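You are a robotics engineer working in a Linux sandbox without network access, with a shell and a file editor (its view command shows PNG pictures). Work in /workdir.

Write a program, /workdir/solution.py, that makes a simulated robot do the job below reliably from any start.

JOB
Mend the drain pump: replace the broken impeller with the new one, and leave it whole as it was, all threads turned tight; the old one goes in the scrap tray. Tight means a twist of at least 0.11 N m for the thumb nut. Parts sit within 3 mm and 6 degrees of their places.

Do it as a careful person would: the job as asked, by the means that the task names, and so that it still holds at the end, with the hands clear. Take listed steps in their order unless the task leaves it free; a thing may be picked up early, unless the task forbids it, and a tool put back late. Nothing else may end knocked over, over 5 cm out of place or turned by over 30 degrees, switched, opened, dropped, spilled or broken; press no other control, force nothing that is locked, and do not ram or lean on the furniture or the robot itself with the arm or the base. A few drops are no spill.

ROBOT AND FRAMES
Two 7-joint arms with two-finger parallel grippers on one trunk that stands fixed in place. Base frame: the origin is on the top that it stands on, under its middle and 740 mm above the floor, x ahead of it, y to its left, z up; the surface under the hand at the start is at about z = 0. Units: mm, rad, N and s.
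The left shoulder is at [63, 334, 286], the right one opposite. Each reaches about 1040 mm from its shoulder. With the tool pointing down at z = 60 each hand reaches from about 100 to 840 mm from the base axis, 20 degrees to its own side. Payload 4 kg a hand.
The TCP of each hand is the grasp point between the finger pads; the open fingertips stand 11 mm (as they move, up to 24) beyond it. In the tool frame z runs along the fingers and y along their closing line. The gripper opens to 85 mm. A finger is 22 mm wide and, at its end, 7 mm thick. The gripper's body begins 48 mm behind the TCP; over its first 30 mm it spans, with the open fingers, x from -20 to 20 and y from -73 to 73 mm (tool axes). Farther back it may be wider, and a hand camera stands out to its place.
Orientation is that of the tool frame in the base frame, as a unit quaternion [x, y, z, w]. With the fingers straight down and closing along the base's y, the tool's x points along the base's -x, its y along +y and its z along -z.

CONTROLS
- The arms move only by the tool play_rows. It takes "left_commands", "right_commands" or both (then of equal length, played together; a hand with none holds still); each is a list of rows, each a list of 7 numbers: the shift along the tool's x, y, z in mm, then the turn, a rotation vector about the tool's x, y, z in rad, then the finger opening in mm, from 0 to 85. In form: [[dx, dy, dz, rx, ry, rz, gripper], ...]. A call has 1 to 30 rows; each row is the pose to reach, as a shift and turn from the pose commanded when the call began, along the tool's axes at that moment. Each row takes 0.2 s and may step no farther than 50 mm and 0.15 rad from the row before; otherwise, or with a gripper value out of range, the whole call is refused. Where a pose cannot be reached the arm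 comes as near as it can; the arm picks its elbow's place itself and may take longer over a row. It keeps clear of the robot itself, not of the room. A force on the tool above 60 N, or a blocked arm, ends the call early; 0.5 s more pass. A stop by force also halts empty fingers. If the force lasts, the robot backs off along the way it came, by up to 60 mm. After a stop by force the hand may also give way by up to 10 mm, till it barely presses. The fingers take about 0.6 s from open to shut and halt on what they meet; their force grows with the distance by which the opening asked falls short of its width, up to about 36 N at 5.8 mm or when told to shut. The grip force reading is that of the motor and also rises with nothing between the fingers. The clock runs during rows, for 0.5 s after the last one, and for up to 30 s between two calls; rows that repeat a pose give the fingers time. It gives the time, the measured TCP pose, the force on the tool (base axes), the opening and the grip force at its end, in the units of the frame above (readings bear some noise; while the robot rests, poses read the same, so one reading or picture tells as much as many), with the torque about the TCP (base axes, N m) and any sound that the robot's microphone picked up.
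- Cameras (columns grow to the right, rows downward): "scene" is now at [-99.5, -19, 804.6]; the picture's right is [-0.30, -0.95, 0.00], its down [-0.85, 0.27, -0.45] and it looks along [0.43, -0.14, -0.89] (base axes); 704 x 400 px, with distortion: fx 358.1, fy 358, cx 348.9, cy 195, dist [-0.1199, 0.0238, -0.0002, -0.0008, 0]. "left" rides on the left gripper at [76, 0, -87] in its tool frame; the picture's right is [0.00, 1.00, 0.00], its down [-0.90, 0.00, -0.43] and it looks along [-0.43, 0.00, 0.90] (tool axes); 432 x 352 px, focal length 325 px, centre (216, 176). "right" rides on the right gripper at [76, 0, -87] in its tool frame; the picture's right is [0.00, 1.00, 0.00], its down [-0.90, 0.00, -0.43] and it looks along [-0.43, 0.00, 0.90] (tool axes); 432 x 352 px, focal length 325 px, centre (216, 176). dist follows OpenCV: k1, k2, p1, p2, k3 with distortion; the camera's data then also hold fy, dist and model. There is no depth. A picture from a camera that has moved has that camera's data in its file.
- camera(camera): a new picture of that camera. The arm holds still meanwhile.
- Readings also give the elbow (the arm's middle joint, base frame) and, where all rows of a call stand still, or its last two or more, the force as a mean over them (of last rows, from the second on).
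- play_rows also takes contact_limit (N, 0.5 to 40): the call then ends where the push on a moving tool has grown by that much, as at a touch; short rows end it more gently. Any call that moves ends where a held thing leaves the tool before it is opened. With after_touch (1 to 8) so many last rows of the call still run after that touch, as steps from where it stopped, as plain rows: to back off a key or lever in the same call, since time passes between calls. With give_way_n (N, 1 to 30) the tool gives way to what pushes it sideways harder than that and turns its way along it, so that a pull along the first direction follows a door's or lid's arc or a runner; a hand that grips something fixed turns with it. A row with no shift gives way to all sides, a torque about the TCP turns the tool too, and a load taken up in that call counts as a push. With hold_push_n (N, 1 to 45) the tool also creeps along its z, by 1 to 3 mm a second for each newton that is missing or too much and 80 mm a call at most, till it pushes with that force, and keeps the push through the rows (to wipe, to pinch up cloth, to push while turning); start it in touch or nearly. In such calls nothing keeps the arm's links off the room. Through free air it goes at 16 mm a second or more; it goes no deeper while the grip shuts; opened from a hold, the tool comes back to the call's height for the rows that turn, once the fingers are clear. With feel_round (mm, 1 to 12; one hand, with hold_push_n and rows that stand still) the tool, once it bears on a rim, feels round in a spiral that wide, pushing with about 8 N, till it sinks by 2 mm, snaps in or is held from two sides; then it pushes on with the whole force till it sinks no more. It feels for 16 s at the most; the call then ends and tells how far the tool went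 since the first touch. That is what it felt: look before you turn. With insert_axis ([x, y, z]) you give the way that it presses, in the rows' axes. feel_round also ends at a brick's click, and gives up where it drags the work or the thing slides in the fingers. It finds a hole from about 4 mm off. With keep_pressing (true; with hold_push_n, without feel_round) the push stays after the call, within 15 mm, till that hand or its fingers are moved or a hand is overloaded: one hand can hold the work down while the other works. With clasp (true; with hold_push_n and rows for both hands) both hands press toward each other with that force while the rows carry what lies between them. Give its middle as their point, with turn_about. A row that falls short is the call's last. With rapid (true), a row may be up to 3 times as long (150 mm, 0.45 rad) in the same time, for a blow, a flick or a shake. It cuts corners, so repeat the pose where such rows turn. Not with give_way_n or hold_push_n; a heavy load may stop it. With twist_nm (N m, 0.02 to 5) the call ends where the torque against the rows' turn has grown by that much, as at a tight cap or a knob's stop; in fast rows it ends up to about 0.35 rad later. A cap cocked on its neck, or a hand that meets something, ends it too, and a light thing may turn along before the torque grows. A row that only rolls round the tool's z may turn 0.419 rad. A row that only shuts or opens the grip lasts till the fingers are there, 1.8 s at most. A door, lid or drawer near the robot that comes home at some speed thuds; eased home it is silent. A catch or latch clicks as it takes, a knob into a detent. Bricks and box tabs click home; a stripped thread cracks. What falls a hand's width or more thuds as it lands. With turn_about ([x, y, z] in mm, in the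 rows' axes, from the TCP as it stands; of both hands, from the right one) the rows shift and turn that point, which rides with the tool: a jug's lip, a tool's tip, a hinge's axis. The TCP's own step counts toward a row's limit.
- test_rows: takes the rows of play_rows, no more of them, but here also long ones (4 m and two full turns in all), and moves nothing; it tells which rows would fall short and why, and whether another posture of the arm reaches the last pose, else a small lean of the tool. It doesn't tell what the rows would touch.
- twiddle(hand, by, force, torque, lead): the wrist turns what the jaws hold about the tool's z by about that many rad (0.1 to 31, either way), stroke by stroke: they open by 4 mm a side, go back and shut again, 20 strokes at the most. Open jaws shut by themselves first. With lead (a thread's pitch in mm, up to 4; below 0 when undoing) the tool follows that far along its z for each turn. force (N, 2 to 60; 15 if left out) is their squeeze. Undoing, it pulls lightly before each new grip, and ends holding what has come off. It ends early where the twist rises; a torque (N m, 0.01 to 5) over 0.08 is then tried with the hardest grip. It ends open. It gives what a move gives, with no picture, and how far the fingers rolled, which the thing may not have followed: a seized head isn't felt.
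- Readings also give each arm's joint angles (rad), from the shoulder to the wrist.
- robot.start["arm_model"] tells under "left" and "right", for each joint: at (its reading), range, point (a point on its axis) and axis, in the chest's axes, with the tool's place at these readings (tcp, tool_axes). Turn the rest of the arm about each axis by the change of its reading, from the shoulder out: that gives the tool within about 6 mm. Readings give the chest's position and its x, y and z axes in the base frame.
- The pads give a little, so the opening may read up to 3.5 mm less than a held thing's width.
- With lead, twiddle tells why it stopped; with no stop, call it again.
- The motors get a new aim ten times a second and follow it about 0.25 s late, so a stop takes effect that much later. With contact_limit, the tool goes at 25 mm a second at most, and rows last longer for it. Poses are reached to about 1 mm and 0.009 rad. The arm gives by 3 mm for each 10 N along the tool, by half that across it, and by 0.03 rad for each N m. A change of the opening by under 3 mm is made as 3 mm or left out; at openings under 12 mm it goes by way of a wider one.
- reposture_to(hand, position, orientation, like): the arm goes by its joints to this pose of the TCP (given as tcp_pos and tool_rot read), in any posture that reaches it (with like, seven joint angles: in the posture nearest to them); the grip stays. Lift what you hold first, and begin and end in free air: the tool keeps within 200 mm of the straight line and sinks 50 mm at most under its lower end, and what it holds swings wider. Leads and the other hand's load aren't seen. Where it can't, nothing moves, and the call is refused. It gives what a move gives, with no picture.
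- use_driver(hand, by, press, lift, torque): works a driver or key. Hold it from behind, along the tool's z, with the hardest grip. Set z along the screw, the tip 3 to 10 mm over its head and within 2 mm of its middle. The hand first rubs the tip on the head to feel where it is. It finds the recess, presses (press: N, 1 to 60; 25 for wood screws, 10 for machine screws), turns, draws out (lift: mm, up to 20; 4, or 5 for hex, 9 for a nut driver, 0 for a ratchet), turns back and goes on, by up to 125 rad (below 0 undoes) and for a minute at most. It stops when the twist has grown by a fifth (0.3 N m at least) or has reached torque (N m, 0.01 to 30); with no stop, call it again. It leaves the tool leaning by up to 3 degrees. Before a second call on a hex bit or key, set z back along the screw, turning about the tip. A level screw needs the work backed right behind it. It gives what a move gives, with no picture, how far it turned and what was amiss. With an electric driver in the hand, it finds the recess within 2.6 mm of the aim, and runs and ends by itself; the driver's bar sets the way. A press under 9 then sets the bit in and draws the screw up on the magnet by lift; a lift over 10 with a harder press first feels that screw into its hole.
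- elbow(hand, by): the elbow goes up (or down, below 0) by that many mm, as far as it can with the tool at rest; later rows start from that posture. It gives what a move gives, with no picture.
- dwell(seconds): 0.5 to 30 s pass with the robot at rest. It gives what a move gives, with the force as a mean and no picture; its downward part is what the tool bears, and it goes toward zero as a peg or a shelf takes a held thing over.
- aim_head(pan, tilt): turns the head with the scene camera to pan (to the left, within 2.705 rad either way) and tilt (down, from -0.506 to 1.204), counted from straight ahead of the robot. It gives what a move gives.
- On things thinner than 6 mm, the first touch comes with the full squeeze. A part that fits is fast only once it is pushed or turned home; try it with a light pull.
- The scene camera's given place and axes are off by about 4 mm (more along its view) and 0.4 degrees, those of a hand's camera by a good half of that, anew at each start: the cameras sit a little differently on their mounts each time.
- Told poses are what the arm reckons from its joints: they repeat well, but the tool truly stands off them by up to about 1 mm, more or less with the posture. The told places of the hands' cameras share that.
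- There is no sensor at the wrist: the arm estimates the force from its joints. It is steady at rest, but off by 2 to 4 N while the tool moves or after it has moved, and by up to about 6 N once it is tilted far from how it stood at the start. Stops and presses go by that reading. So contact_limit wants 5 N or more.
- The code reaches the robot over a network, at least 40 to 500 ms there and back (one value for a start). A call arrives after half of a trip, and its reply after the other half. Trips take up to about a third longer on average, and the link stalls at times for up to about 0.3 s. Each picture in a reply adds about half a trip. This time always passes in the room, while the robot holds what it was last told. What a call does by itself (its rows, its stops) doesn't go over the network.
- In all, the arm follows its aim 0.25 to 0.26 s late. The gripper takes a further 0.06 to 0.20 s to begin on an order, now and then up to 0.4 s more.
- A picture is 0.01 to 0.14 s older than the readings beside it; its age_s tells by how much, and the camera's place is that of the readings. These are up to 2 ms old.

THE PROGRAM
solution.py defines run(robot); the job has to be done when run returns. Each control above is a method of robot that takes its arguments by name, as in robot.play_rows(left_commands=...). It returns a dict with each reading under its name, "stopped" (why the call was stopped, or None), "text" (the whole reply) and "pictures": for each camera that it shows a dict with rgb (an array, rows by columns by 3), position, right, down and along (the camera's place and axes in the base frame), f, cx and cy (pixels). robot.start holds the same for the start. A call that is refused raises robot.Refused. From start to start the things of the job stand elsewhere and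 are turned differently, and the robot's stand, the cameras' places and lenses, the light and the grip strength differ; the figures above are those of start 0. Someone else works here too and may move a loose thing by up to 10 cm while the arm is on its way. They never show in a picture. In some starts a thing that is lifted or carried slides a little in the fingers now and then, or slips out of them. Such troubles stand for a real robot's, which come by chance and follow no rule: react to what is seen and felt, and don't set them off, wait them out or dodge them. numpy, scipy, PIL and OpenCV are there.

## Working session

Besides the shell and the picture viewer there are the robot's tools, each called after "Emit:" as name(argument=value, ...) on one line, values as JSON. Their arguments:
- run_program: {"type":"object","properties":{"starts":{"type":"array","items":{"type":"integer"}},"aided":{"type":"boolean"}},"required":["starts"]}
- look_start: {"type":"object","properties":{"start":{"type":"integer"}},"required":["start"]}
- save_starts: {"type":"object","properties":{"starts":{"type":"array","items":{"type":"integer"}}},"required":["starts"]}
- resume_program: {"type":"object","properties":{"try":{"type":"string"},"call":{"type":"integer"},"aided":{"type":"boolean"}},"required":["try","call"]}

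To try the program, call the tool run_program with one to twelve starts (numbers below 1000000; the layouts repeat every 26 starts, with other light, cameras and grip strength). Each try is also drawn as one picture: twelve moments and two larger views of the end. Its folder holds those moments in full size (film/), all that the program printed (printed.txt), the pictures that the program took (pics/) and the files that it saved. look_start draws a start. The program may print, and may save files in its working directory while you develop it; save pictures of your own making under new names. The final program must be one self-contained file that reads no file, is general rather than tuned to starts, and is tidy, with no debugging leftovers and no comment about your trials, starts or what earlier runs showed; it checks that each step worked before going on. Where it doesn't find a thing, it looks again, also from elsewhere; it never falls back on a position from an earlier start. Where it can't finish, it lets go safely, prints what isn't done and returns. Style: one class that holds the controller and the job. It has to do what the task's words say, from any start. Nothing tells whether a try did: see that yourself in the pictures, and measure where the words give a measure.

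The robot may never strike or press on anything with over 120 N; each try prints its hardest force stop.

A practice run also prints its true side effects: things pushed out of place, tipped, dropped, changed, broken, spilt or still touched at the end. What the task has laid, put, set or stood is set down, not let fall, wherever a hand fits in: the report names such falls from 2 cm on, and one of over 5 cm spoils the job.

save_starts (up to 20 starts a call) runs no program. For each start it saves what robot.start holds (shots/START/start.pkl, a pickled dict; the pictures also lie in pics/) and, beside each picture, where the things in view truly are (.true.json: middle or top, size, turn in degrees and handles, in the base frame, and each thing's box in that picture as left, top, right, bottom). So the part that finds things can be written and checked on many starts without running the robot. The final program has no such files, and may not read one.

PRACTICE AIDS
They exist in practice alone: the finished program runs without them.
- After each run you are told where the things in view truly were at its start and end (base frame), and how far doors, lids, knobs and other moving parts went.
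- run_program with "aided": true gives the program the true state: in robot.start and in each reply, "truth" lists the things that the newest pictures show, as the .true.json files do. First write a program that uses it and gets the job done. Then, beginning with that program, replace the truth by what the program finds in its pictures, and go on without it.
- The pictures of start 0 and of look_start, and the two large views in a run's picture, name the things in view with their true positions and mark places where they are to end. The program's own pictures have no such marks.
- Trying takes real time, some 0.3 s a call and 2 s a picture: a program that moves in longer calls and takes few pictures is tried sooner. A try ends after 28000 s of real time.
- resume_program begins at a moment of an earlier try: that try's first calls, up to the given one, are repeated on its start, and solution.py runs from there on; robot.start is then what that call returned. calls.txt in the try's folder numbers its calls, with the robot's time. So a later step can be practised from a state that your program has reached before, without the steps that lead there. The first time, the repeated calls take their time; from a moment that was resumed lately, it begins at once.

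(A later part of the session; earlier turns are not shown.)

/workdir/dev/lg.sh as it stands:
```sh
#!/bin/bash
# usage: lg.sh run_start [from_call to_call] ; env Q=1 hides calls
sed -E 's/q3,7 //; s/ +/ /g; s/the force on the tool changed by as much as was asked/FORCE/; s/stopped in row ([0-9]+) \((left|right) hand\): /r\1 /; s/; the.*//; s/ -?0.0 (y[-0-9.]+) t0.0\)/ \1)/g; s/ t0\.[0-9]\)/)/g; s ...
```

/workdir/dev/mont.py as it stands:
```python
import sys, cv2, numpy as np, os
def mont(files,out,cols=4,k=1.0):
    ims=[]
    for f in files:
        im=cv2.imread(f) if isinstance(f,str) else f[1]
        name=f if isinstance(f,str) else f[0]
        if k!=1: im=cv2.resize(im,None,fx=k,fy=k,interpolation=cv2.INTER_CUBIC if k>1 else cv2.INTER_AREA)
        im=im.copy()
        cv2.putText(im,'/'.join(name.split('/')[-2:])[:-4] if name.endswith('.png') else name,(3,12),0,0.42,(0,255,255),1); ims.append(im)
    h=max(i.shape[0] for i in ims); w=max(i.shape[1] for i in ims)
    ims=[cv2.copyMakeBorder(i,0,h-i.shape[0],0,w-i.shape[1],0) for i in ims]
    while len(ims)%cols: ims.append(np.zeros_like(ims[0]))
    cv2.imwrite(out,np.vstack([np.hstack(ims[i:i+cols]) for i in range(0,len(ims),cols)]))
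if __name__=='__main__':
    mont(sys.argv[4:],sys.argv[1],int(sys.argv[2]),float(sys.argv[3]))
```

```bash
cd /workdir; W=220 dev/lg.sh 021_start30 75 112;  W=220 dev/lg.sh 021_start30 172 216
```

```text
 #75 t230 n6 (134.5 111.8 81.5 y-62.0) F [-0.2 0.1 -0.5] w30.8 -0.2 0.5 E146,-97,625 
> remove nut 2 t230
 #77 t232 n8 (201.4 284.9 178.8 y-90.6) F [-0.7 0.9 -1.1] w30.8 -0.1 0.2 E157,-18,553 
 rec pump (183.9 238.9 y-45.3) true (184.0 240.0 y-45.0) 0.64
 #79 t235 n8 cl8 (202.5 286.8 123.9 y-90.2) F [-0.7 0.4 1.2] w30.8 -0.1 0.2 E161,-8,537 
 #80 t236 n1 cl8 (201.0 286.6 124.5 y-90.1) F [-0.5 1.4 0.7] w30.8 -0.1 0.2 E159,-7,536 
 > spin nut 2 7.30 t236
 free_rolls = [-2.09,2.53] 
 #83 t240 n16 (201.1 286.4 124.9 y125.0) F [-0.3 1.7 -1.2] w27.9 0.4 -2.1 E83,10,530 
 #84 t248 n27 (201.7 286.3 125.6 y27.7) F [-0.2 1.6 -1.1] w20.7 -1.1 1.8 E283,-17,457 
 #85 t254 n27 (200.8 286.8 125.3 y124.7) F [0.4 1.3 -1.1] w27.6 -0.3 -2.5 E186,-11,531 
 rec pump (183.0 239.4 y-45.2) true (184.0 240.0 y-45.0) 0.74
 #87 t261 n27 (201.7 286.3 126.0 y27.9) F [-0.2 0.4 -0.4] w21.3 -1.2 1.8 E284,-17,456 
 #88 t268 n27 (201.5 286.3 126.2 y124.9) F [-0.8 1.8 -0.7] w27.9 -0.3 -2.5 E187,-12,531 
 #89 t274 n27 (201.3 286.4 126.7 y27.5) F [-0.5 0.9 -1.1] w21.3 -1.2 1.8 E284,-15,453 
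 #90 t280 n27 (201.6 286.5 127.1 y124.7) F [-0.2 1.4 -1.1] w27.9 -0.4 -2.5 E188,-14,532 
 #91 t286 n27 (201.3 286.4 127.4 y28.0) F [-1.1 0.9 -1.5] w20.7 -1.2 1.8 E286,-18,454 
 #92 t293 n27 (200.9 286.4 127.6 y125.0) F [0.7 0.8 -1.4] w27.6 -0.4 -2.5 E190,-14,531 
 #93 t299 n27 (201.4 286.4 128.5 y27.7) F [-1.1 1.3 -0.4] w20.7 -1.2 1.8 E283,-16,457 
 #94 t305 n27 (200.9 286.5 127.9 y125.0) F [-0.6 0.9 1.0] w27.6 -0.4 -2.5 E191,-14,530 
 rec pump (183.2 239.7 y-45.1) true (184.0 240.0 y-45.0) 0.71
 #96 t312 n27 (201.4 286.6 128.5 y27.7) F [-0.1 0.8 -0.3] w21.3 -1.2 1.8 E285,-15,454 
 #97 t318 n27 (200.9 286.4 128.7 y125.1) F [-0.1 2.3 -1.5] w27.9 -0.4 -2.5 E191,-13,530 
 #98 t324 n27 (201.4 286.4 130.0 y27.7) F [-1.1 1.8 -0.8] w21.3 -1.2 1.8 E284,-17,456 
 #99 t331 n27 (201.2 286.0 129.9 y125.0) F [0.4 0.6 -0.5] w27.9 -0.4 -2.5 E193,-15,531 
 #100 t337 n27 (200.9 286.3 130.5 y28.0) F [0.5 1.3 -0.6] w20.7 -1.2 1.8 E285,-16,455 
 #101 t343 n27 (201.1 286.7 130.5 y125.0) F [0.7 1.2 -0.2] w27.6 -0.4 -2.5 E192,-13,530 
 #102 t350 n27 (200.9 286.7 131.2 y27.9) F [0.0 1.8 -0.2] w20.7 -1.2 1.8 E283,-16,455 
 #103 t356 n27 (201.1 286.9 130.9 y124.8) F [1.1 1.2 -1.5] w27.6 -0.4 -2.5 E194,-15,530 
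 rec pump (183.1 239.6 y-45.0) true (184.0 240.0 y-45.0) 0.70
 #105 t363 n27 (201.6 286.3 131.9 y27.7) F [-0.9 1.9 -0.7] w21.3 -1.2 1.8 E286,-17,451 
 #106 t366 n15 (201.6 286.7 132.2 y-103.6) F [0.6 1.0 -0.3] w27.9 -0.8 -0.4 E248,-20,499 
 spin = 
 rec pump (183.5 239.0 y-44.9) true (184.0 240.0 y-45.0) 0.62
 #108 t368 n1 (201.4 286.6 131.6 y-103.6) F [0.4 1.0 -0.4] w20.3 -0.8 -0.4 E248,-19,498 
 #109 t370 n5 cl7 (201.8 286.2 148.0 y-103.6) F [1.4 2.0 -0.2] w20.3 -0.9 -0.4 E248,-22,503 
 rec pump (183.5 239.2 y-44.9) true (184.0 240.0 y-45.0) 0.69
 #111 t371 n1 (201.7 286.3 169.1 y-103.6) F [-0.4 2.4 -0.6] w20.3 -0.9 -0.4 E242,-24,510 
> lay nut 2 t371
 #172 t555 n4 cl7 (136.8 221.9 148.7 y-164.3) F [-1.3 2.2 -2.6] w20.7 -0.6 -1.5 E202,-62,577 
 rec pump (182.4 239.1 y-45.1) true (184.0 240.0 y-45.0) 0.67
 #174 t556 n1 (136.9 222.3 170.2 y-164.4) F [-0.4 1.6 -0.3] w20.7 -0.7 -1.5 E203,-69,583 
> lay nut 3 t556
 #176 t563 n12 (90.2 -84.6 86.4 y-104.8) F [0.5 0.7 -0.3] w20.7 -0.9 -1.0 E198,-209,664 
 hold nut 3 (-0.3 0.1 31.1 y-119.6) at (89.3 -84.9 55.2 y14.8) true (90.0 -84.0 55.0 y123.0) 0.48 0.50 0.44 0.44 0.39 0.46 0.48 0.43 0.45 0.41 0.44 0.48 0.44 0.45 0.32 0.43
 #178 t568 n15 cl5 (91.0 -83.8 30.8 y-104.4) F [-1.1 3.0 1.1] w20.7 -0.5 -1.3 E183,-134,637 STOP r15 FORCE
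 lower = -0.45 
 > put nut 3 table t568
 #179 t570 n6 (91.0 -83.9 86.1 y-104.4) F [-0.4 1.7 -0.2] w30.8 -0.9 -1.0 E201,-208,663 
> remove inlet cover t570
 #181 t573 n12 (182.7 239.7 183.8 y-104.8) F [-1.5 0.8 0.7] w45.6 -0.9 -0.5 E252,-61,546 
 rec pump (182.9 238.7 y-45.2) true (184.0 240.0 y-45.0) 0.68
 #183 t576 n8 cl8 (184.0 239.0 129.9 y-105.3) F [1.2 2.3 0.3] w45.6 -0.9 -0.5 E261,-53,531 
 #184 t577 n1 cl8 (182.7 238.9 129.3 y-105.3) F [0.7 2.2 0.0] w45.6 -0.9 -0.5 E258,-51,532 
 #185 t579 n1 (182.8 238.9 129.2 y-105.3) F [0.6 2.0 0.1] w30.0 -0.9 -0.5 E258,-50,530 
 #186 t581 n7 cl7 (182.7 238.6 157.2 y-105.3) F [-0.5 2.6 -1.7] w30.0 -0.9 -0.5 E255,-57,540 
 rec pump (182.8 239.1 y-45.0) true (184.0 240.0 y-45.0) 0.66
 #188 t582 n1 (181.7 238.9 178.8 y-105.3) F [-0.2 0.7 -0.6] w30.0 -0.9 -0.5 E251,-62,548 
> lay inlet cover t582
 #190 t591 n15 (166.2 87.7 179.0 y-31.2) F [-0.2 2.1 -0.1] w30.0 -1.3 0.5 E323,-171,573 
 #191 t596 n14 (239.4 348.5 94.7 y-0.3) F [-0.5 2.1 -0.2] w30.0 -1.2 1.6 E244,34,387 
 hold inlet cover (-0.3 0.1 40.0 y-60.3) at (239.6 348.8 55.6 y60.0) true (239.8 348.5 56.0 y60.0) 0.62 0.65 0.47 0.41 0.23 0.26 0.65 0.47 0.37 0.27 0.29 0.46 0.42 0.36 0.31 0.29
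 #193 t600 n15 cl5 (239.5 351.5 40.3 y0.3) F [0.7 1.5 0.5] w30.0 -1.2 1.5 E255,34,363 the right upper arm leant on something, up to 18 N
 lower = 0.55 
 > put inlet cover table t600
 #194 t603 n6 (240.2 349.4 91.7 y0.2) F [0.2 0.7 -0.7] w45.6 -1.2 1.6 E248,31,391 the right upper arm leant on something, up to 18 N
> remove pump chamber t603
 #196 t606 n5 (182.4 241.0 156.5 y0.3) F [0.0 1.6 0.2] w67.6 -1.3 1.2 E306,-47,475 
 rec pump (183.0 239.4 y-44.9) true (184.0 240.0 y-45.0) 0.74
 #198 t610 n8 cl8 (184.0 238.9 100.8 y-0.2) F [-1.0 0.9 -0.1] w67.6 -1.2 1.1 E317,-43,455 
 #199 t611 n1 cl8 (183.1 238.2 101.8 y0.2) F [-0.2 1.1 -1.2] w67.6 -1.2 1.1 E316,-41,454 
 #200 t612 n1 (183.2 238.6 101.7 y0.2) F [-0.4 1.2 -0.9] w52.1 -1.2 1.1 E316,-41,454 
 #201 t616 n14 cl7 (183.1 238.3 156.9 y0.2) F [-0.4 1.7 -1.2] w52.1 -1.3 1.2 E306,-49,479 
 rec pump (182.9 239.2 y-44.9) true (184.0 240.0 y-45.0) 0.78
 #203 t617 n1 (182.1 238.3 179.4 y0.3) F [-0.4 1.4 -0.5] w52.1 -1.3 1.2 E300,-52,490 
> lay pump chamber t617
 #205 t622 n7 (46.1 155.3 93.2 y14.9) F [0.0 1.5 0.4] w52.1 -1.3 0.9 E284,-32,481 
 hold pump chamber (0.2 0.0 39.8 y45.5) at (45.7 155.3 53.9 y-30.6) true (46.0 156.0 53.0 y-30.0) 0.59 0.60 0.40 0.42 0.16 0.22 0.60 0.40 0.42 0.17 0.23 0.60 0.28 0.30 0.17 0.26
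 #207 t627 n15 cl5 (45.8 155.7 39.9 y14.9) F [-0.8 2.0 0.6] w52.1 -1.2 0.9 E287,-16,451 STOP r15 FORCE
 lower = 0.46 
 > put pump chamber table t627
 #208 t629 n6 (46.1 155.7 95.0 y15.1) F [-0.1 2.6 -2.1] w68.4 -1.3 1.0 E284,-32,483 
> remove broken impeller t629
 #210 t632 n13 (103.5 98.2 174.6 y-49.0) F [-0.7 2.6 -1.6] w54.3 -1.2 0.1 E278,-139,592 
 #211 t636 n13 (183.3 238.9 141.1 y-104.9) F [0.6 1.4 0.2] w54.3 -0.9 -0.5 E259,-54,534 
 rec pump (182.4 238.9 y-45.0) true (184.0 240.0 y-45.0) 0.64
 #213 t639 n8 cl8 (182.8 239.7 87.7 y-105.0) F [-0.1 1.2 -1.1] w54.3 -0.8 -0.5 E265,-40,511 
 #214 t640 n1 (183.3 239.0 87.6 y-105.0) F [-0.1 1.0 -1.2] w40.1 -0.8 -0.5 E266,-40,511 
 > wiggle 0.55 -18.00 12 t640
 #215 t644 n12 (183.2 238.9 90.0 y-105.1) F [-0.2 0.7 -2.4] w40.1 -0.8 -0.5 E261,-42,516 
 #216 t647 n12 (183.4 238.9 93.0 y-105.0) F [-1.4 3.4 -3.0] w40.1 -0.8 -0.5 E256,-42,521 
```

```bash
cd /workdir; grep -n -E "leant|hardest press" runs/021_start232/log.txt | cut -c1-330 | head -20; echo; cat runs/021_start232/printed.txt; ls runs/021_start232; grep -n "q3,7" runs/021_start232/log.txt | awk '{for(i=1;i<=NF;i++) if($i=="q3,7") { if ($(i+1)>0.95 || $(i+1)<-0.95) print }}' | cut -c1-130 | head -70
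```

```text
606:      #410 t1022 play r n11  (139.5 23.3 178.9 y-116.9 t0.6) F [ 0.1 -1.1 -0.5] Mz0.06 w31.2 q3,7 -1.8 -1.4 E396,-161,474 STOP stopped in row 9 (right hand): the arm was blocked; the commanded pose is now the measured the right forearm leant on something, up to 21 N | stops so far: 1
608:      #412 t1024 play r n11  (135.4 6.1 180.4 y-86.4 t0.3) F [ 1.5 -2.3 -2.2] Mz0.12 w31.2 q3,7 -1.9 -1.0 E404,-149,447 STOP stopped in row 6 (right hand): the arm was blocked (forearm on something outside); the com the right forearm leant on something, up to 60 N | hardest press of base, trunk or arm so far: 58 N | stops so
610:      #414 t1026 play r n12  (128.0 3.4 179.2 y-100.6 t0.5) F [ 2.5 -0.9 -1.6] Mz0.08 w31.2 q3,7 -1.9 -1.2 E399,-156,466 STOP stopped in row 4 (right hand): the arm was blocked; the commanded pose is now the measured the right forearm leant on something, up to 56 N | hardest press of base, trunk or arm so far: 58 N | stops s
612:      #416 t1027 play r n15  (125.4 1.7 176.9 y-120.6 t0.3) F [-0.8 -1.6  0.3] Mz-0.03 w31.2 q3,7 -1.8 -1.5 E391,-167,487 STOP stopped in row 5 (right hand): the arm was blocked; the commanded pose is now the measured the right forearm leant on something, up to 58 N | hardest press of base, trunk or arm so far: 58 N | stops 
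614:      #418 t1029 play r n7  (115.9 7.6 177.8 y-108.0 t0.2) F [ 1.8 -1.0 -1.7] Mz-0.03 w31.2 q3,7 -1.8 -1.3 E387,-149,479 STOP stopped in row 4 (right hand): the arm was blocked (forearm on something outside); the com the right forearm leant on something, up to 68 N | hardest press of base, trunk or arm so far: 65 N | stops s
616:      #420 t1034 play r n18  (116.0 4.3 177.5 y174.5 t0.4) F [ 1.6 -1.4 -0.9] Mz-0.11 w31.2 q3,7 -1.6 -2.5 E341,-201,572 STOP stopped in row 14 (right hand): the arm was blocked (upper arm on something outside); the  the right upper arm leant on something, up to 54 N | hardest press of base, trunk or arm so far: 65 N | stops
618:      #422 t1036 play r n9  (134.5 -11.1 83.3 y134.9 t0.3) F [ 1.9 -1.7 -0.1] Mz-0.03 w31.2 q3,7 -0.8 -2.9 E234,-180,638  hardest press of base, trunk or arm so far: 65 N | stops so far: 6
622:      #424 t1039 play r n8 cl8 (134.9 -9.6 27.9 y135.0 t0.1) F [ 1.9 -0.3  2.0] Mz0.16 w31.2 q3,7 -0.4 -2.8 E195,-120,624  hardest press of base, trunk or arm so far: 65 N | stops so far: 6
623:      #425 t1040 play r n1 cl8 (135.8 -10.2 27.9 y135.0 t0.5) F [0.9 0.9 0.6] Mz0.12 w31.2 q3,7 -0.4 -2.8 E188,-120,628  hardest press of base, trunk or arm so far: 65 N | stops so far: 6
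625:      #426 t1041 play r n1  (135.8 -10.2 28.0 y135.1 t0.5) F [0.9 1.0 0.8] Mz0.11 w21.2 q3,7 -0.4 -2.8 E188,-120,628  hardest press of base, trunk or arm so far: 65 N | stops so far: 6
627:      #427 t1042 play r n2  (135.2 -10.5 83.6 y135.1 t0.3) F [ 0.6 -2.2 -2.2] Mz0.00 w21.2 q3,7 -0.5 -2.6 E178,-174,658  hardest press of base, trunk or arm so far: 65 N | stops so far: 6
629:      #429 t1047 play r n20  (220.6 204.9 165.5 y-106.3 t0.4) F [ 0.3 -1.9 -0.5] Mz0.15 w21.2 q3,7 -1.0 -0.5 E296,-92,541  hardest press of base, trunk or arm so far: 65 N | stops so far: 6
635:      #431 t1049 play r n3 cl8 (220.2 205.3 144.3 y-105.8 t0.3) F [ 2.4 -0.4 -0.7] Mz0.14 w21.2 q3,7 -1.0 -0.5 E303,-88,530  hardest press of base, trunk or arm so far: 65 N | stops so far: 6
639:      #433 t1050 play r n2  (219.6 206.3 139.3 y-105.8 t0.3) F [ 1.4 -0.3  0.6] Mz0.13 w21.2 q3,7 -1.0 -0.5 E303,-86,527  hardest press of base, trunk or arm so far: 65 N | stops so far: 6
640:      #434 t1052 play r n4 cl6 (220.0 205.6 129.9 y-105.8 t0.2) F [ 0.6 -0.6  1.6] Mz-0.02 w21.2 q3,7 -1.0 -0.5 E303,-84,526 STOP stopped in row 4 (right hand): the force on the tool changed by as much as was asked; the  hardest press of base, trunk or arm so far: 65 N | stops so far: 6
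645:      #437 t1056 play r n15  (219.6 206.1 130.2 y25.5 t0.3) F [ 0.2 -2.2 -0.3] Mz-0.02 w27.9 q3,7 -1.4 1.6 E352,-78,455  hardest press of base, trunk or arm so far: 65 N | stops so far: 6
646:      #438 t1062 play r n26  (219.9 205.3 129.5 y129.3 t0.4) F [ 2.5 -3.0 -0.2] Mz0.08 w20.8 q3,7 -0.5 -2.5 E228,-76,577  hardest press of base, trunk or arm so far: 65 N | stops so far: 6
647:      #439 t1068 play r n26  (220.1 206.2 128.9 y25.7 t0.5) F [ 0.9  0.1 -2.0] Mz0.16 w27.9 q3,7 -1.4 1.6 E353,-78,451  hardest press of base, trunk or arm so far: 65 N | stops so far: 6
650:      #441 t1074 play r n26  (219.9 205.7 128.4 y128.9 t0.2) F [ 1.3 -6.2  0.3] Mz0.18 w21.2 q3,7 -0.5 -2.5 E229,-77,576  hardest press of base, trunk or arm so far: 65 N | stops so far: 6
651:      #442 t1081 play r n26  (219.4 206.0 128.5 y25.5 t0.6) F [ 0.0 -3.3 -0.1] Mz0.23 w27.9 q3,7 -1.4 1.6 E352,-79,453  hardest press of base, trunk or arm so far: 65 N | stops so far: 6

The pump is mended.
calls.txt
film
film.png
log.txt
pics
printed.txt
solution.py
546:      #367 t907 play r n16  (202.6 288.2 126.3 y29.4 t0.3) F [ 0.6 -2.0 -0.5] Mz-0.12 w27.9 q3,7 -1.5 1.8 E304,-7,400  
547:      #368 t913 play r n26  (201.9 288.1 125.5 y132.7 t0.1) F [-1.3  0.4 -0.6] Mz-0.01 w21.2 q3,7 -1.1 -2.6 E273,-16,467  
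548:      #369 t920 play r n26  (202.4 287.8 125.6 y29.1 t0.4) F [ 0.2 -1.4 -1.5] Mz0.03 w27.9 q3,7 -1.6 1.7 E308,-3,378  
551:      #371 t926 play r n26  (202.9 287.9 125.0 y132.9 t0.1) F [ 1.7 -2.0 -1.6] Mz0.04 w20.4 q3,7 -1.4 -2.7 E299,-10,419  
552:      #372 t932 play r n26  (202.7 288.1 125.1 y-22.3 t0.3) F [ 1.4 -1.5 -0.8] Mz0.12 w28.3 q3,7 -1.6 0.8 E307,-3,379  right h
555:      #373 t933 play r n6  (202.4 287.7 144.7 y-22.3 t0.4) F [ 1.4 -0.9 -2.3] Mz0.13 w31.6 q3,7 -1.6 0.8 E302,-2,392  right ha
564:      #379 t935 play r n17 cl8 (202.3 285.6 147.8 y-31.5 t0.3) F [ 0.7 -1.1 -1.3] Mz0.10 w31.6 q3,7 -1.6 0.7 E303,-4,398  righ
570:      #384 t941 play r n16 cl8 (170.1 154.9 174.1 y-121.3 t0.2) F [ 1.2  0.2 -1.0] Mz0.17 w31.6 q3,7 -1.6 -1.2 E361,-94,462  
572:      #386 t943 play r n5  (202.5 288.0 183.3 y-91.0 t0.5) F [ 0.4 -1.5  0.4] Mz-0.08 w31.6 q3,7 -1.6 -0.3 E289,-3,420  
576:      #388 t946 play r n8 cl8 (203.4 289.4 129.8 y-91.1 t0.5) F [-0.3 -1.8  2.3] Mz0.02 w31.6 q3,7 -1.6 -0.4 E306,-5,392  
577:      #389 t946 play r n1 cl8 (203.0 288.1 129.7 y-91.0 t0.2) F [ 0.2 -1.3  0.3] Mz0.08 w31.6 q3,7 -1.6 -0.3 E305,-4,392  
581:      #392 t950 play r n14  (203.1 288.2 129.4 y29.1 t0.2) F [ 1.1 -0.1 -0.3] Mz0.09 w28.3 q3,7 -1.7 1.7 E308,-1,372  
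582:      #393 t956 play r n25  (202.6 288.1 128.3 y143.2 t0.5) F [ 0.1  0.4 -1.4] Mz0.05 w21.2 q3,7 -1.4 -2.5 E301,-9,414  
583:      #394 t961 play r n25  (203.2 288.4 128.3 y29.2 t0.1) F [ 2.1 -1.9  0.2] Mz0.16 w27.9 q3,7 -1.7 1.7 E308,-1,373  
586:      #396 t967 play r n25  (202.1 288.4 127.7 y143.2 t0.3) F [-0.8  0.7  0.1] Mz-0.03 w20.8 q3,7 -1.4 -2.5 E301,-9,414  
587:      #397 t973 play r n25  (203.1 287.7 127.6 y29.2 t0.3) F [ 1.1 -0.8 -1.3] Mz0.10 w27.9 q3,7 -1.7 1.7 E308,-1,372  
588:      #398 t979 play r n25  (202.8 288.0 127.0 y142.9 t0.0) F [ 1.1 -0.7  0.0] Mz0.00 w20.4 q3,7 -1.4 -2.5 E301,-10,414  
589:      #399 t985 play r n25  (202.6 288.2 127.2 y29.1 t0.2) F [ 1.5 -0.7 -1.5] Mz0.12 w27.6 q3,7 -1.7 1.7 E308,-1,371  
590:      #400 t991 play r n25  (203.1 288.0 126.6 y143.0 t0.3) F [ 1.3 -0.9 -1.5] Mz0.04 w20.8 q3,7 -1.4 -2.5 E301,-9,412  
591:      #401 t996 play r n25  (202.6 288.0 125.9 y29.2 t0.1) F [-0.1 -0.7 -1.4] Mz0.15 w27.9 q3,7 -1.7 1.7 E309,-1,369  
592:      #402 t1002 play r n25  (203.0 288.0 125.4 y143.1 t0.1) F [ 0.1  0.0 -0.8] Mz0.12 w21.2 q3,7 -1.4 -2.5 E302,-8,411  
593:      #403 t1008 play r n25  (202.8 288.2 125.4 y29.1 t0.1) F [-0.2  0.9  0.6] Mz0.06 w27.9 q3,7 -1.7 1.7 E309,-1,372  
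596:      #405 t1014 play r n25  (202.7 287.9 124.9 y143.2 t0.2) F [ 2.4 -0.3 -0.7] Mz-0.02 w21.2 q3,7 -1.4 -2.5 E303,-9,410  
597:      #406 t1018 play r n14  (202.9 288.0 125.2 y-93.8 t0.3) F [ 0.0 -0.9 -0.4] Mz0.06 w27.9 q3,7 -1.6 -0.4 E306,-2,384  
600:      #407 t1020 play r n6  (202.7 287.8 180.8 y-93.8 t0.1) F [ 0.7 -0.3 -1.7] Mz0.07 w31.2 q3,7 -1.6 -0.4 E292,-4,416  
606:      #410 t1022 play r n11  (139.5 23.3 178.9 y-116.9 t0.6) F [ 0.1 -1.1 -0.5] Mz0.06 w31.2 q3,7 -1.8 -1.4 E396,-161,474 STOP
608:      #412 t1024 play r n11  (135.4 6.1 180.4 y-86.4 t0.3) F [ 1.5 -2.3 -2.2] Mz0.12 w31.2 q3,7 -1.9 -1.0 E404,-149,447 STOP s
610:      #414 t1026 play r n12  (128.0 3.4 179.2 y-100.6 t0.5) F [ 2.5 -0.9 -1.6] Mz0.08 w31.2 q3,7 -1.9 -1.2 E399,-156,466 STOP 
612:      #416 t1027 play r n15  (125.4 1.7 176.9 y-120.6 t0.3) F [-0.8 -1.6  0.3] Mz-0.03 w31.2 q3,7 -1.8 -1.5 E391,-167,487 STOP
614:      #418 t1029 play r n7  (115.9 7.6 177.8 y-108.0 t0.2) F [ 1.8 -1.0 -1.7] Mz-0.03 w31.2 q3,7 -1.8 -1.3 E387,-149,479 STOP 
616:      #420 t1034 play r n18  (116.0 4.3 177.5 y174.5 t0.4) F [ 1.6 -1.4 -0.9] Mz-0.11 w31.2 q3,7 -1.6 -2.5 E341,-201,572 STOP 
629:      #429 t1047 play r n20  (220.6 204.9 165.5 y-106.3 t0.4) F [ 0.3 -1.9 -0.5] Mz0.15 w21.2 q3,7 -1.0 -0.5 E296,-92,541  har
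635:      #431 t1049 play r n3 cl8 (220.2 205.3 144.3 y-105.8 t0.3) F [ 2.4 -0.4 -0.7] Mz0.14 w21.2 q3,7 -1.0 -0.5 E303,-88,530  h
639:      #433 t1050 play r n2  (219.6 206.3 139.3 y-105.8 t0.3) F [ 1.4 -0.3  0.6] Mz0.13 w21.2 q3,7 -1.0 -0.5 E303,-86,527  hard
640:      #434 t1052 play r n4 cl6 (220.0 205.6 129.9 y-105.8 t0.2) F [ 0.6 -0.6  1.6] Mz-0.02 w21.2 q3,7 -1.0 -0.5 E303,-84,526 S
645:      #437 t1056 play r n15  (219.6 206.1 130.2 y25.5 t0.3) F [ 0.2 -2.2 -0.3] Mz-0.02 w27.9 q3,7 -1.4 1.6 E352,-78,455  harde
647:      #439 t1068 play r n26  (220.1 206.2 128.9 y25.7 t0.5) F [ 0.9  0.1 -2.0] Mz0.16 w27.9 q3,7 -1.4 1.6 E353,-78,451  hardes
651:      #442 t1081 play r n26  (219.4 206.0 128.5 y25.5 t0.6) F [ 0.0 -3.3 -0.1] Mz0.23 w27.9 q3,7 -1.4 1.6 E352,-79,453  hardes
653:      #444 t1093 play r n26  (220.0 206.2 127.9 y25.7 t0.4) F [ 0.6 -1.1 -2.2] Mz-0.09 w27.6 q3,7 -1.4 1.6 E353,-78,454  harde
655:      #446 t1105 play r n26  (220.3 206.3 127.1 y25.3 t0.5) F [ 0.4 -0.7 -0.9] Mz0.05 w27.9 q3,7 -1.4 1.6 E353,-78,452  hardes
657:      #448 t1117 play r n26  (219.4 206.6 126.3 y25.4 t0.5) F [-1.1 -1.1  0.0] Mz-0.12 w27.6 q3,7 -1.4 1.6 E353,-77,451  harde
661:      #451 t1129 play r n26  (220.0 205.9 125.2 y25.4 t0.6) F [ 0.9 -1.7 -1.5] Mz0.11 w27.9 q3,7 -1.4 1.6 E355,-79,449  hardes
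663:      #453 t1142 play r n26  (219.7 206.3 125.2 y25.7 t0.5) F [-0.2 -0.3 -0.5] Mz0.09 w27.9 q3,7 -1.4 1.6 E355,-77,447  hardes
665:      #455 t1151 play r n14  (220.0 206.4 123.9 y-102.7 t0.4) F [ 0.4 -1.4 -0.2] Mz0.09 w27.9 q3,7 -1.0 -0.5 E311,-83,515  har
668:      #456 t1153 play r n6  (220.1 206.2 179.5 y-102.7 t0.4) F [ 0.5 -0.6 -2.6] Mz-0.03 w31.2 q3,7 -1.1 -0.5 E299,-95,539  har
674:      #459 t1154 play r n3  (138.3 225.5 178.3 y-105.5 t0.2) F [ 1.7 -1.2 -1.6] Mz0.16 w31.2 q3,7 -1.0 -0.6 E256,-60,541  hard
678:      #461 t1157 play r n8 cl8 (138.5 225.1 123.7 y-105.8 t0.3) F [ 0.4 -1.3  1.2] Mz0.16 w31.2 q3,7 -1.0 -0.7 E264,-48,522  h
682:      #464 t1159 play r n3  (138.4 224.9 124.8 y-105.8 t0.1) F [ 0.6 -1.3  0.5] Mz0.11 w27.9 q3,7 -1.0 -0.7 E264,-48,522  hard
```

```bash
cd /workdir; grep -h " elbo " runs/*/log.txt | cut -c1-200 | head; cat dev/t15.py; for r in runs/021_start{18,58,88,118,30,232,146,176}; do echo "== $r $(grep -m1 'lens' $r/log.txt | cut -c1-110)"; awk '/> (spin)/{if(s)print s; s=$3" "$4" "$5" "$6": "; n=0; on=1} /free_rolls/&&on{s=s $3" "} / spin =/{on=0} on&&/q3,7/&&n<5{for(i=1;i<=NF;i++) if($i=="q3,7") s=s "("$(i+1)","$(i+2)")"; n++} END{print s}' $r/log.txt; done
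```

```text
from tv import *
import sys,glob,re,lay
for run in sys.argv[1:]:
    s=int(run.split('start')[1])%26; T=lay.truth(s)
    if 'leaflet' not in T: continue
    L=tpose(T['leaflet'][0])@frame((-96,0,0)); L[2,3]=0
    fix=placed(L@pitched(LEAFLET.slope),block(0,305,1,(0,210)))
    st=pickle.load(open('/workdir/shots/0/start.pkl','rb')); j=PumpRepair(Record(start=dict(st)))
    out=[]
    for l in open(run+'/log.txt'):
        m=re.search(r'#(\d+) t\d+ (?:play|twid|elbo) (.).*?\((\S+) (\S+) (\S+) y(\S+) t(\S+)\).* w(\S+) .*E(\S+),(\S+),(\S+)',l)
        if not m: continue
        x,y,z,yaw,t,w,*E=map(float,m.groups()[2:])
        if t>3: continue
        P=upright((x,y,z),np.radians(yaw))@DOWN; b=j.balls(w); wr=drawn_back(P,WRIST)[:3,3]
        pts=np.r_[carry(P,b[:,:3]),wr+np.linspace(.1,1,10)[:,None]*(np.array(E)-wr)]
        d=j.distances(pts,fix)-np.r_[b[:,3],[45]*10]; out.append((round(d.min()),int(m.group(1)),int(d.argmin()),(x,y,z,yaw,w)))
    print(run,sorted(out)[:3])
== runs/021_start18      lens [1.3 2.6 2.9] [0.5 4.5 1.1] (184.6 239.9 0.0 y-45.1 t0.0) tray (249.0 521.0 0.0 y-0.0 t0.0) new (24.
thumb nut 1 7.30: [-2.27,2.34] (0.5,-2.0)(-0.6,1.9)(0.5,-2.0)(-0.6,1.9)(0.5,-2.0)
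thumb nut 2 7.30: [-1.39,2.27] (0.4,-2.1)(-0.4,1.1)(0.4,-2.1)(-0.4,1.1)(0.4,-2.1)
thumb nut 3 7.30: [-0.12,2.18] (0.4,-2.1)(-0.2,-0.1)(0.4,-2.1)(-0.2,-0.1)(0.4,-2.1)
thumb nut 3 -5.70: [-0.03,2.21] (0.5,0.2)(0.8,-1.9)(0.3,0.1)(0.8,-1.9)(0.3,0.1)
thumb nut 2 -5.70: [-2.36,1.22] (-0.1,1.2)(0.6,-1.7)(-0.1,1.2)(0.7,-1.7)(-0.0,1.2)
thumb nut 1 -5.70: [-2.28,2.34] (-0.4,2.1)(0.8,-1.7)(-0.4,2.1)(0.8,-1.7)(-0.3,2.1)
== runs/021_start58      lens [ 0.8 -1.2 -2.7] [0.7 0.2 0.2] (183.8 -240.2 -0.0 y45.2 t0.0) tray (63.0 -124.0 0.0 y-0.0 t0.0) new 
thumb nut 1 7.30: [-2.33,2.28] (-0.5,2.0)(0.6,-1.9)(-0.6,2.0)(0.6,-1.9)(-0.5,2.0)
thumb nut 2 7.30: [-2.19,0.20] (-0.1,0.1)(0.5,-1.9)(-0.0,0.1)(0.5,-1.9)(-0.1,0.1)
thumb nut 3 7.30: [-2.26,2.35] (-0.5,2.1)(0.5,-2.0)(-0.4,2.1)(0.5,-2.0)(-0.4,2.1)
thumb nut 3 -5.70: [-2.27,2.34] (0.3,-2.2)(-0.6,1.9)(0.3,-2.2)(-0.6,1.9)(0.3,-2.2)
thumb nut 2 -5.70: [-2.19,0.11] (0.3,-2.1)(-0.2,-0.2)(0.3,-2.1)(-0.2,-0.2)(0.3,-2.1)
thumb nut 1 -5.70: [-2.31,2.31] (0.4,-2.1)(-0.8,1.7)(0.4,-2.1)(-0.7,1.7)(0.4,-2.1)
== runs/021_start88      lens [-0.9 -2.2  1.0] [-4.9 -1.1 -0.3] (184.2 242.2 0.0 y-44.6 t0.0) tray (255.0 518.0 0.0 y-0.0 t0.0) ne
thumb nut 1 7.30: [-2.27,2.34] (0.5,-2.0)(-0.6,1.9)(0.5,-2.0)(-0.6,1.9)(0.5,-2.0)
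thumb nut 2 7.29: [-2.33,2.28] (0.4,-2.1)(-0.6,2.0)(0.4,-2.1)(-0.6,2.0)(0.4,-2.1)
thumb nut 3 7.30: [-0.11,2.19] (0.5,-2.0)(-0.1,-0.1)(0.4,-2.0)(-0.1,-0.1)(0.5,-2.0)
thumb nut 3 -5.70: [-0.12,2.18] (-0.0,-0.0)(0.5,-2.0)(-0.1,-0.0)(0.5,-2.0)(-0.1,-0.0)
thumb nut 2 -5.70: [-3.17,1.44] (-0.5,2.1)(0.5,-2.0)(-0.5,2.1)(0.4,-2.0)(-0.5,2.1)
thumb nut 1 -5.70: [-2.06,2.55] (-0.6,2.0)(0.5,-1.9)(-0.6,2.0)(0.5,-1.9)(-0.6,2.0)
== runs/021_start118      lens [-0.8  0.4  3.0] [-4.8  1.9  0.1] (183.9 240.5 0.0 y-45.0 t0.0) tray (282.0 533.0 0.0 y-0.0 t0.0) ne
thumb nut 1 7.30: [-2.28,2.33] (0.5,-2.0)(-0.6,1.9)(0.5,-2.0)(-0.6,1.9)(0.5,-2.0)
thumb nut 2 7.30: [-1.62,2.02] (0.4,-2.1)(-0.3,1.1)(0.4,-2.1)(-0.3,1.1)(0.4,-2.1)
thumb nut 3 7.30: [-0.11,2.20] (0.5,-2.0)(-0.1,-0.1)(0.5,-2.0)(-0.1,-0.1)(0.5,-2.0)
thumb nut 3 -5.70: [-0.12,2.17] (-0.3,-0.2)(0.3,-2.1)(-0.3,-0.2)(0.3,-2.1)(-0.3,-0.2)
thumb nut 2 -5.70: [-2.38,1.19] (-0.5,1.0)(0.2,-1.9)(-0.5,1.1)(0.2,-1.9)(-0.5,1.0)
thumb nut 1 -5.70: [-2.30,2.31] (-0.8,1.9)(0.3,-2.0)(-0.8,1.9)(0.3,-2.0)(-0.8,1.8)
== runs/021_start30      lens [-0.3 -0.2 -2.9] [ 1.1 -4.0 -2.3] (183.1 239.5 -0.0 y-45.0 t0.0) tray (342.0 359.0 0.0 y-0.0 t0.0) n
thumb nut 1 7.30: [-2.28,2.33] (0.5,-2.0)(-0.6,1.9)(0.5,-2.0)(-0.6,1.9)(0.5,-2.0)
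thumb nut 2 7.30: [-2.09,2.53] (0.4,-2.1)(-1.1,1.8)(-0.3,-2.5)(-1.2,1.8)(-0.3,-2.5)
thumb nut 3 7.30: [-0.20,2.18] (-0.3,-2.5)(-0.9,-0.5)(-0.3,-2.5)(-0.9,-0.5)(-0.3,-2.5)
thumb nut 3 -5.70: [-0.12,2.18] (-0.6,-0.4)(-0.1,-2.3)(-0.6,-0.4)(-0.0,-2.3)(-0.6,-0.4)
thumb nut 2 -5.70: [-1.30,2.27] (-0.8,0.9)(-0.1,-2.0)(-0.8,0.9)(-0.1,-2.0)(-0.8,0.9)
thumb nut 1 -5.70: [-1.48,3.14] (-1.1,1.7)(-0.0,-2.2)(-1.1,1.7)(-0.0,-2.2)(-1.1,1.7)
== runs/021_start232      lens [-0.7  1.5 -1.9] [-0.2 -0.8  0.0] (184.4 240.6 -0.0 y-45.1 t0.0) tray (354.0 449.0 0.0 y-0.0 t0.0) n
thumb nut 1 7.30: [-2.28,2.34] (0.5,-2.0)(-0.6,1.9)(0.5,-2.0)(-0.6,1.9)(0.5,-2.0)
thumb nut 2 7.30: [-1.62,2.02] (0.4,-2.1)(-0.4,1.1)(0.4,-2.1)(-0.4,1.1)(0.4,-2.1)
thumb nut 3 7.30: [-0.12,2.18] (0.5,-2.0)(-0.2,-0.1)(0.4,-2.0)(-0.1,-0.1)(0.4,-2.0)
thumb nut 3 -5.70: [-0.03,2.18] (-0.2,-0.2)(0.3,-2.0)(-0.2,-0.2)(0.3,-2.0)(-0.2,-0.2)
thumb nut 2 -5.70: [-2.63,1.98] (-1.5,1.8)(-1.1,-2.6)(-1.6,1.7)(-1.4,-2.7)(-1.6,0.8)
thumb nut 2 -4.10: [-2.10,2.52] (-1.7,1.7)(-1.4,-2.5)(-1.7,1.7)(-1.4,-2.5)(-1.7,1.7)
thumb nut 1 -5.70: [-2.29,2.32] (-1.4,1.6)(-0.5,-2.5)(-1.4,1.6)(-0.5,-2.5)(-1.4,1.6)
== runs/021_start146      lens [-0.3 -1.6  0.7] [1.4 1.7 1.5] (159.9 -99.1 0.0 y-0.1 t0.0) tray (105.0 194.0 0.0 y-0.0 t0.0) new (3
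thumb nut 1 7.30: [-2.38,2.23] (-0.5,2.0)(0.7,-1.8)(-0.5,2.0)(0.7,-1.8)(-0.5,2.0)
thumb nut 2 7.30: [-2.24,2.37] (-0.6,1.9)(0.6,-1.9)(-0.6,1.9)(0.6,-1.9)(-0.6,1.9)
thumb nut 3 7.30: [-2.47,2.14] (-0.6,1.9)(0.6,-1.9)(-0.6,1.9)(0.6,-1.9)(-0.6,1.9)
thumb nut 3 -5.70: [-2.21,2.41] (0.6,-1.9)(-0.6,1.8)(0.6,-1.9)(-0.6,1.8)(0.6,-1.9)
thumb nut 2 -5.70: [-2.22,2.39] (0.6,-2.0)(-0.6,1.7)(0.6,-2.0)(-0.6,1.8)(0.6,-2.0)
thumb nut 1 -5.70: [-2.37,2.25] (0.6,-1.9)(-0.6,1.8)(0.6,-1.9)(-0.6,1.8)(0.6,-1.9)
== runs/021_start176      lens [-1.4 -0.6 -0.9] [-3.7 -0.3 -0.1] (90.0 149.5 -0.0 y179.8 t0.0) tray (171.0 -121.0 0.0 y-0.0 t0.0) n
thumb nut 1 7.30: [-2.35,2.26] (0.4,-2.0)(-0.8,1.8)(0.4,-2.1)(-0.8,1.8)(0.4,-2.1)
thumb nut 2 7.30: [-2.46,2.15] (0.4,-2.0)(-0.8,1.7)(0.4,-2.0)(-0.8,1.7)(0.4,-2.1)
thumb nut 3 7.30: [-0.51,1.89] (0.4,-2.1)(-0.2,-0.1)(0.4,-2.1)(-0.2,-0.1)(0.4,-2.1)
thumb nut 3 -5.70: [-0.51,1.89] (-0.4,-0.1)(0.3,-2.2)(-0.4,-0.1)(0.3,-2.2)(-0.4,-0.1)
thumb nut 2 -5.70: [-2.18,2.44] (-1.0,1.7)(0.2,-2.0)(-1.0,1.7)(0.2,-2.0)(-1.0,1.7)
thumb nut 1 -5.70: [-2.32,2.29] (-1.0,1.7)(0.2,-2.0)(-1.0,1.7)(0.2,-2.0)(-1.0,1.7)
```

```bash
cd /workdir/dev; cat tv.py; grep -l "elbow" ../runs/*/calls.txt | head; python t15.py ../runs/021_* 2>&1 | cut -c1-250
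```

```text
import sys,time,pickle,json,glob,numpy as np,cv2
sys.path.insert(0,'/workdir/dev')
from mont import mont
np.set_printoptions(suppress=True,precision=2,linewidth=200)
import os
src=''.join(open(f).read() for f in sorted(glob.glob('/workdir/dev/src/[a-h]_*.py')))
exec(compile(src,'sol','exec'))
def tpose(o):
    a=np.radians(o['yaw']+90); c=np.array((o.get('centre') or o['top'])[:2])
    if o['name']=='inlet cover': c=c-14.4*np.array([np.cos(a),np.sin(a)])
    return upright((*c,o['foot_top_z'][0] if 'foot_top_z' in o else 0),a)
def tr(T,name): return [tpose(o) for o in T if o['name']==name and ('centre' in o or 'top' in o)]
def err(P,Q,period=2*np.pi): 
    period=period or 1e-9
    return np.r_[P[:3,3]-Q[:3,3],np.degrees((yaw_of(P)-yaw_of(Q)+period/2)%period-period/2)]
def draw(j,v,parts,k=2):
    im=cv2.resize(v.image[...,::-1].clip(0,255).astype(np.uint8),None,fx=k,fy=k,interpolation=cv2.INTER_CUBIC)
    for p,T in parts:
        pts,n,t,w=j.edge_marks(v,p,T,2)
        if not len(pts): continue
        uv=j.project(v,carry(T,pts)); o=t-(uv*n).sum(1)
        for q,a,b in zip(uv,o,w): cv2.circle(im,tuple(np.round(((q+.5)*k-.5)*16).astype(int)),int(7*k),(0,255,0) if abs(a)<.7 and b>.25 else (0,0,255),-1,cv2.LINE_AA,4)
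    return im
../runs/007_start0/calls.txt
../runs/007_start1/calls.txt
../runs/007_start10/calls.txt
../runs/007_start11/calls.txt
../runs/007_start12/calls.txt
../runs/007_start13/calls.txt
../runs/007_start17/calls.txt
../runs/007_start2/calls.txt
../runs/007_start20/calls.txt
../runs/007_start3/calls.txt
../runs/021_start11 [(34, 192, 0, (314.7, 215.9, 28.3, -91.3, 21.2)), (35, 145, 15, (103.4, -69.8, 84.5, 155.3, 21.2)), (35, 148, 15, (104.3, -69.8, 85.8, 155.3, 31.2))]
../runs/021_start118 [(39, 428, 5, (165.7, 81.7, 27.5, -134.1, 31.7)), (40, 120, 5, (405.8, 261.4, 29.5, -135.0, 20.8)), (40, 384, 1, (405.5, 260.7, 29.0, -179.7, 30.7))]
../runs/021_start12 [(29, 403, 13, (211.4, -325.4, 28.2, 106.0, 30.9)), (30, 404, 13, (211.3, -325.5, 28.6, 106.5, 21.3)), (31, 81, 13, (210.8, -324.9, 29.4, 106.3, 21.3))]
../runs/021_start146 [(36, 74, 7, (254.4, 94.6, 28.7, 123.7, 21.2)), (36, 282, 5, (344.2, 79.9, 82.8, 150.1, 30.8)), (36, 286, 5, (344.9, 78.6, 83.3, 149.5, 21.2))]
../runs/021_start18 [(40, 294, 5, (196.6, -41.4, 22.5, -75.0, 54.1)), (40, 295, 5, (196.5, -41.3, 22.6, -75.0, 54.1)), (43, 282, 15, (196.3, -39.4, 22.9, 165.1, 54.1))]
../runs/021_start190 [(68, 328, 7, (301.1, 50.3, 40.0, -150.0, 46.3)), (68, 329, 7, (301.1, 50.3, 40.0, -150.0, 28.8)), (69, 327, 7, (300.7, 51.3, 40.2, -150.0, 46.3))]
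../runs/021_start232 [(33, 298, 1, (301.3, 183.3, 28.8, -165.4, 30.8)), (34, 297, 1, (300.2, 184.0, 27.9, -165.4, 30.8)), (36, 299, 1, (301.4, 183.4, 28.7, -165.4, 21.2))]
../runs/021_start3 [(17, 236, 9, (299.4, -54.7, 23.3, 104.8, 54.0)), (23, 237, 9, (299.5, -55.5, 24.4, 105.0, 40.0)), (30, 295, 9, (270.0, -190.4, 28.9, 120.7, 30.8))]
../runs/021_start30 [(22, 286, 7, (91.2, -85.1, 27.5, -104.9, 30.8)), (22, 287, 7, (91.2, -85.2, 27.6, -104.9, 20.7)), (25, 178, 7, (91.0, -83.8, 30.8, -104.4, 20.7))]
../runs/021_start58 [(23, 249, 8, (285.9, -146.6, 22.9, 105.1, 54.0)), (23, 250, 8, (286.5, -146.1, 24.5, 105.1, 54.0)), (29, 251, 8, (286.3, -146.2, 24.6, 105.1, 40.0))]
../runs/021_start88 [(52, 388, 5, (255.3, 110.2, 28.0, -165.7, 31.2)), (53, 117, 5, (254.4, 109.1, 27.5, -119.7, 20.4)), (54, 389, 5, (255.3, 110.2, 28.3, -165.7, 21.1))]
```

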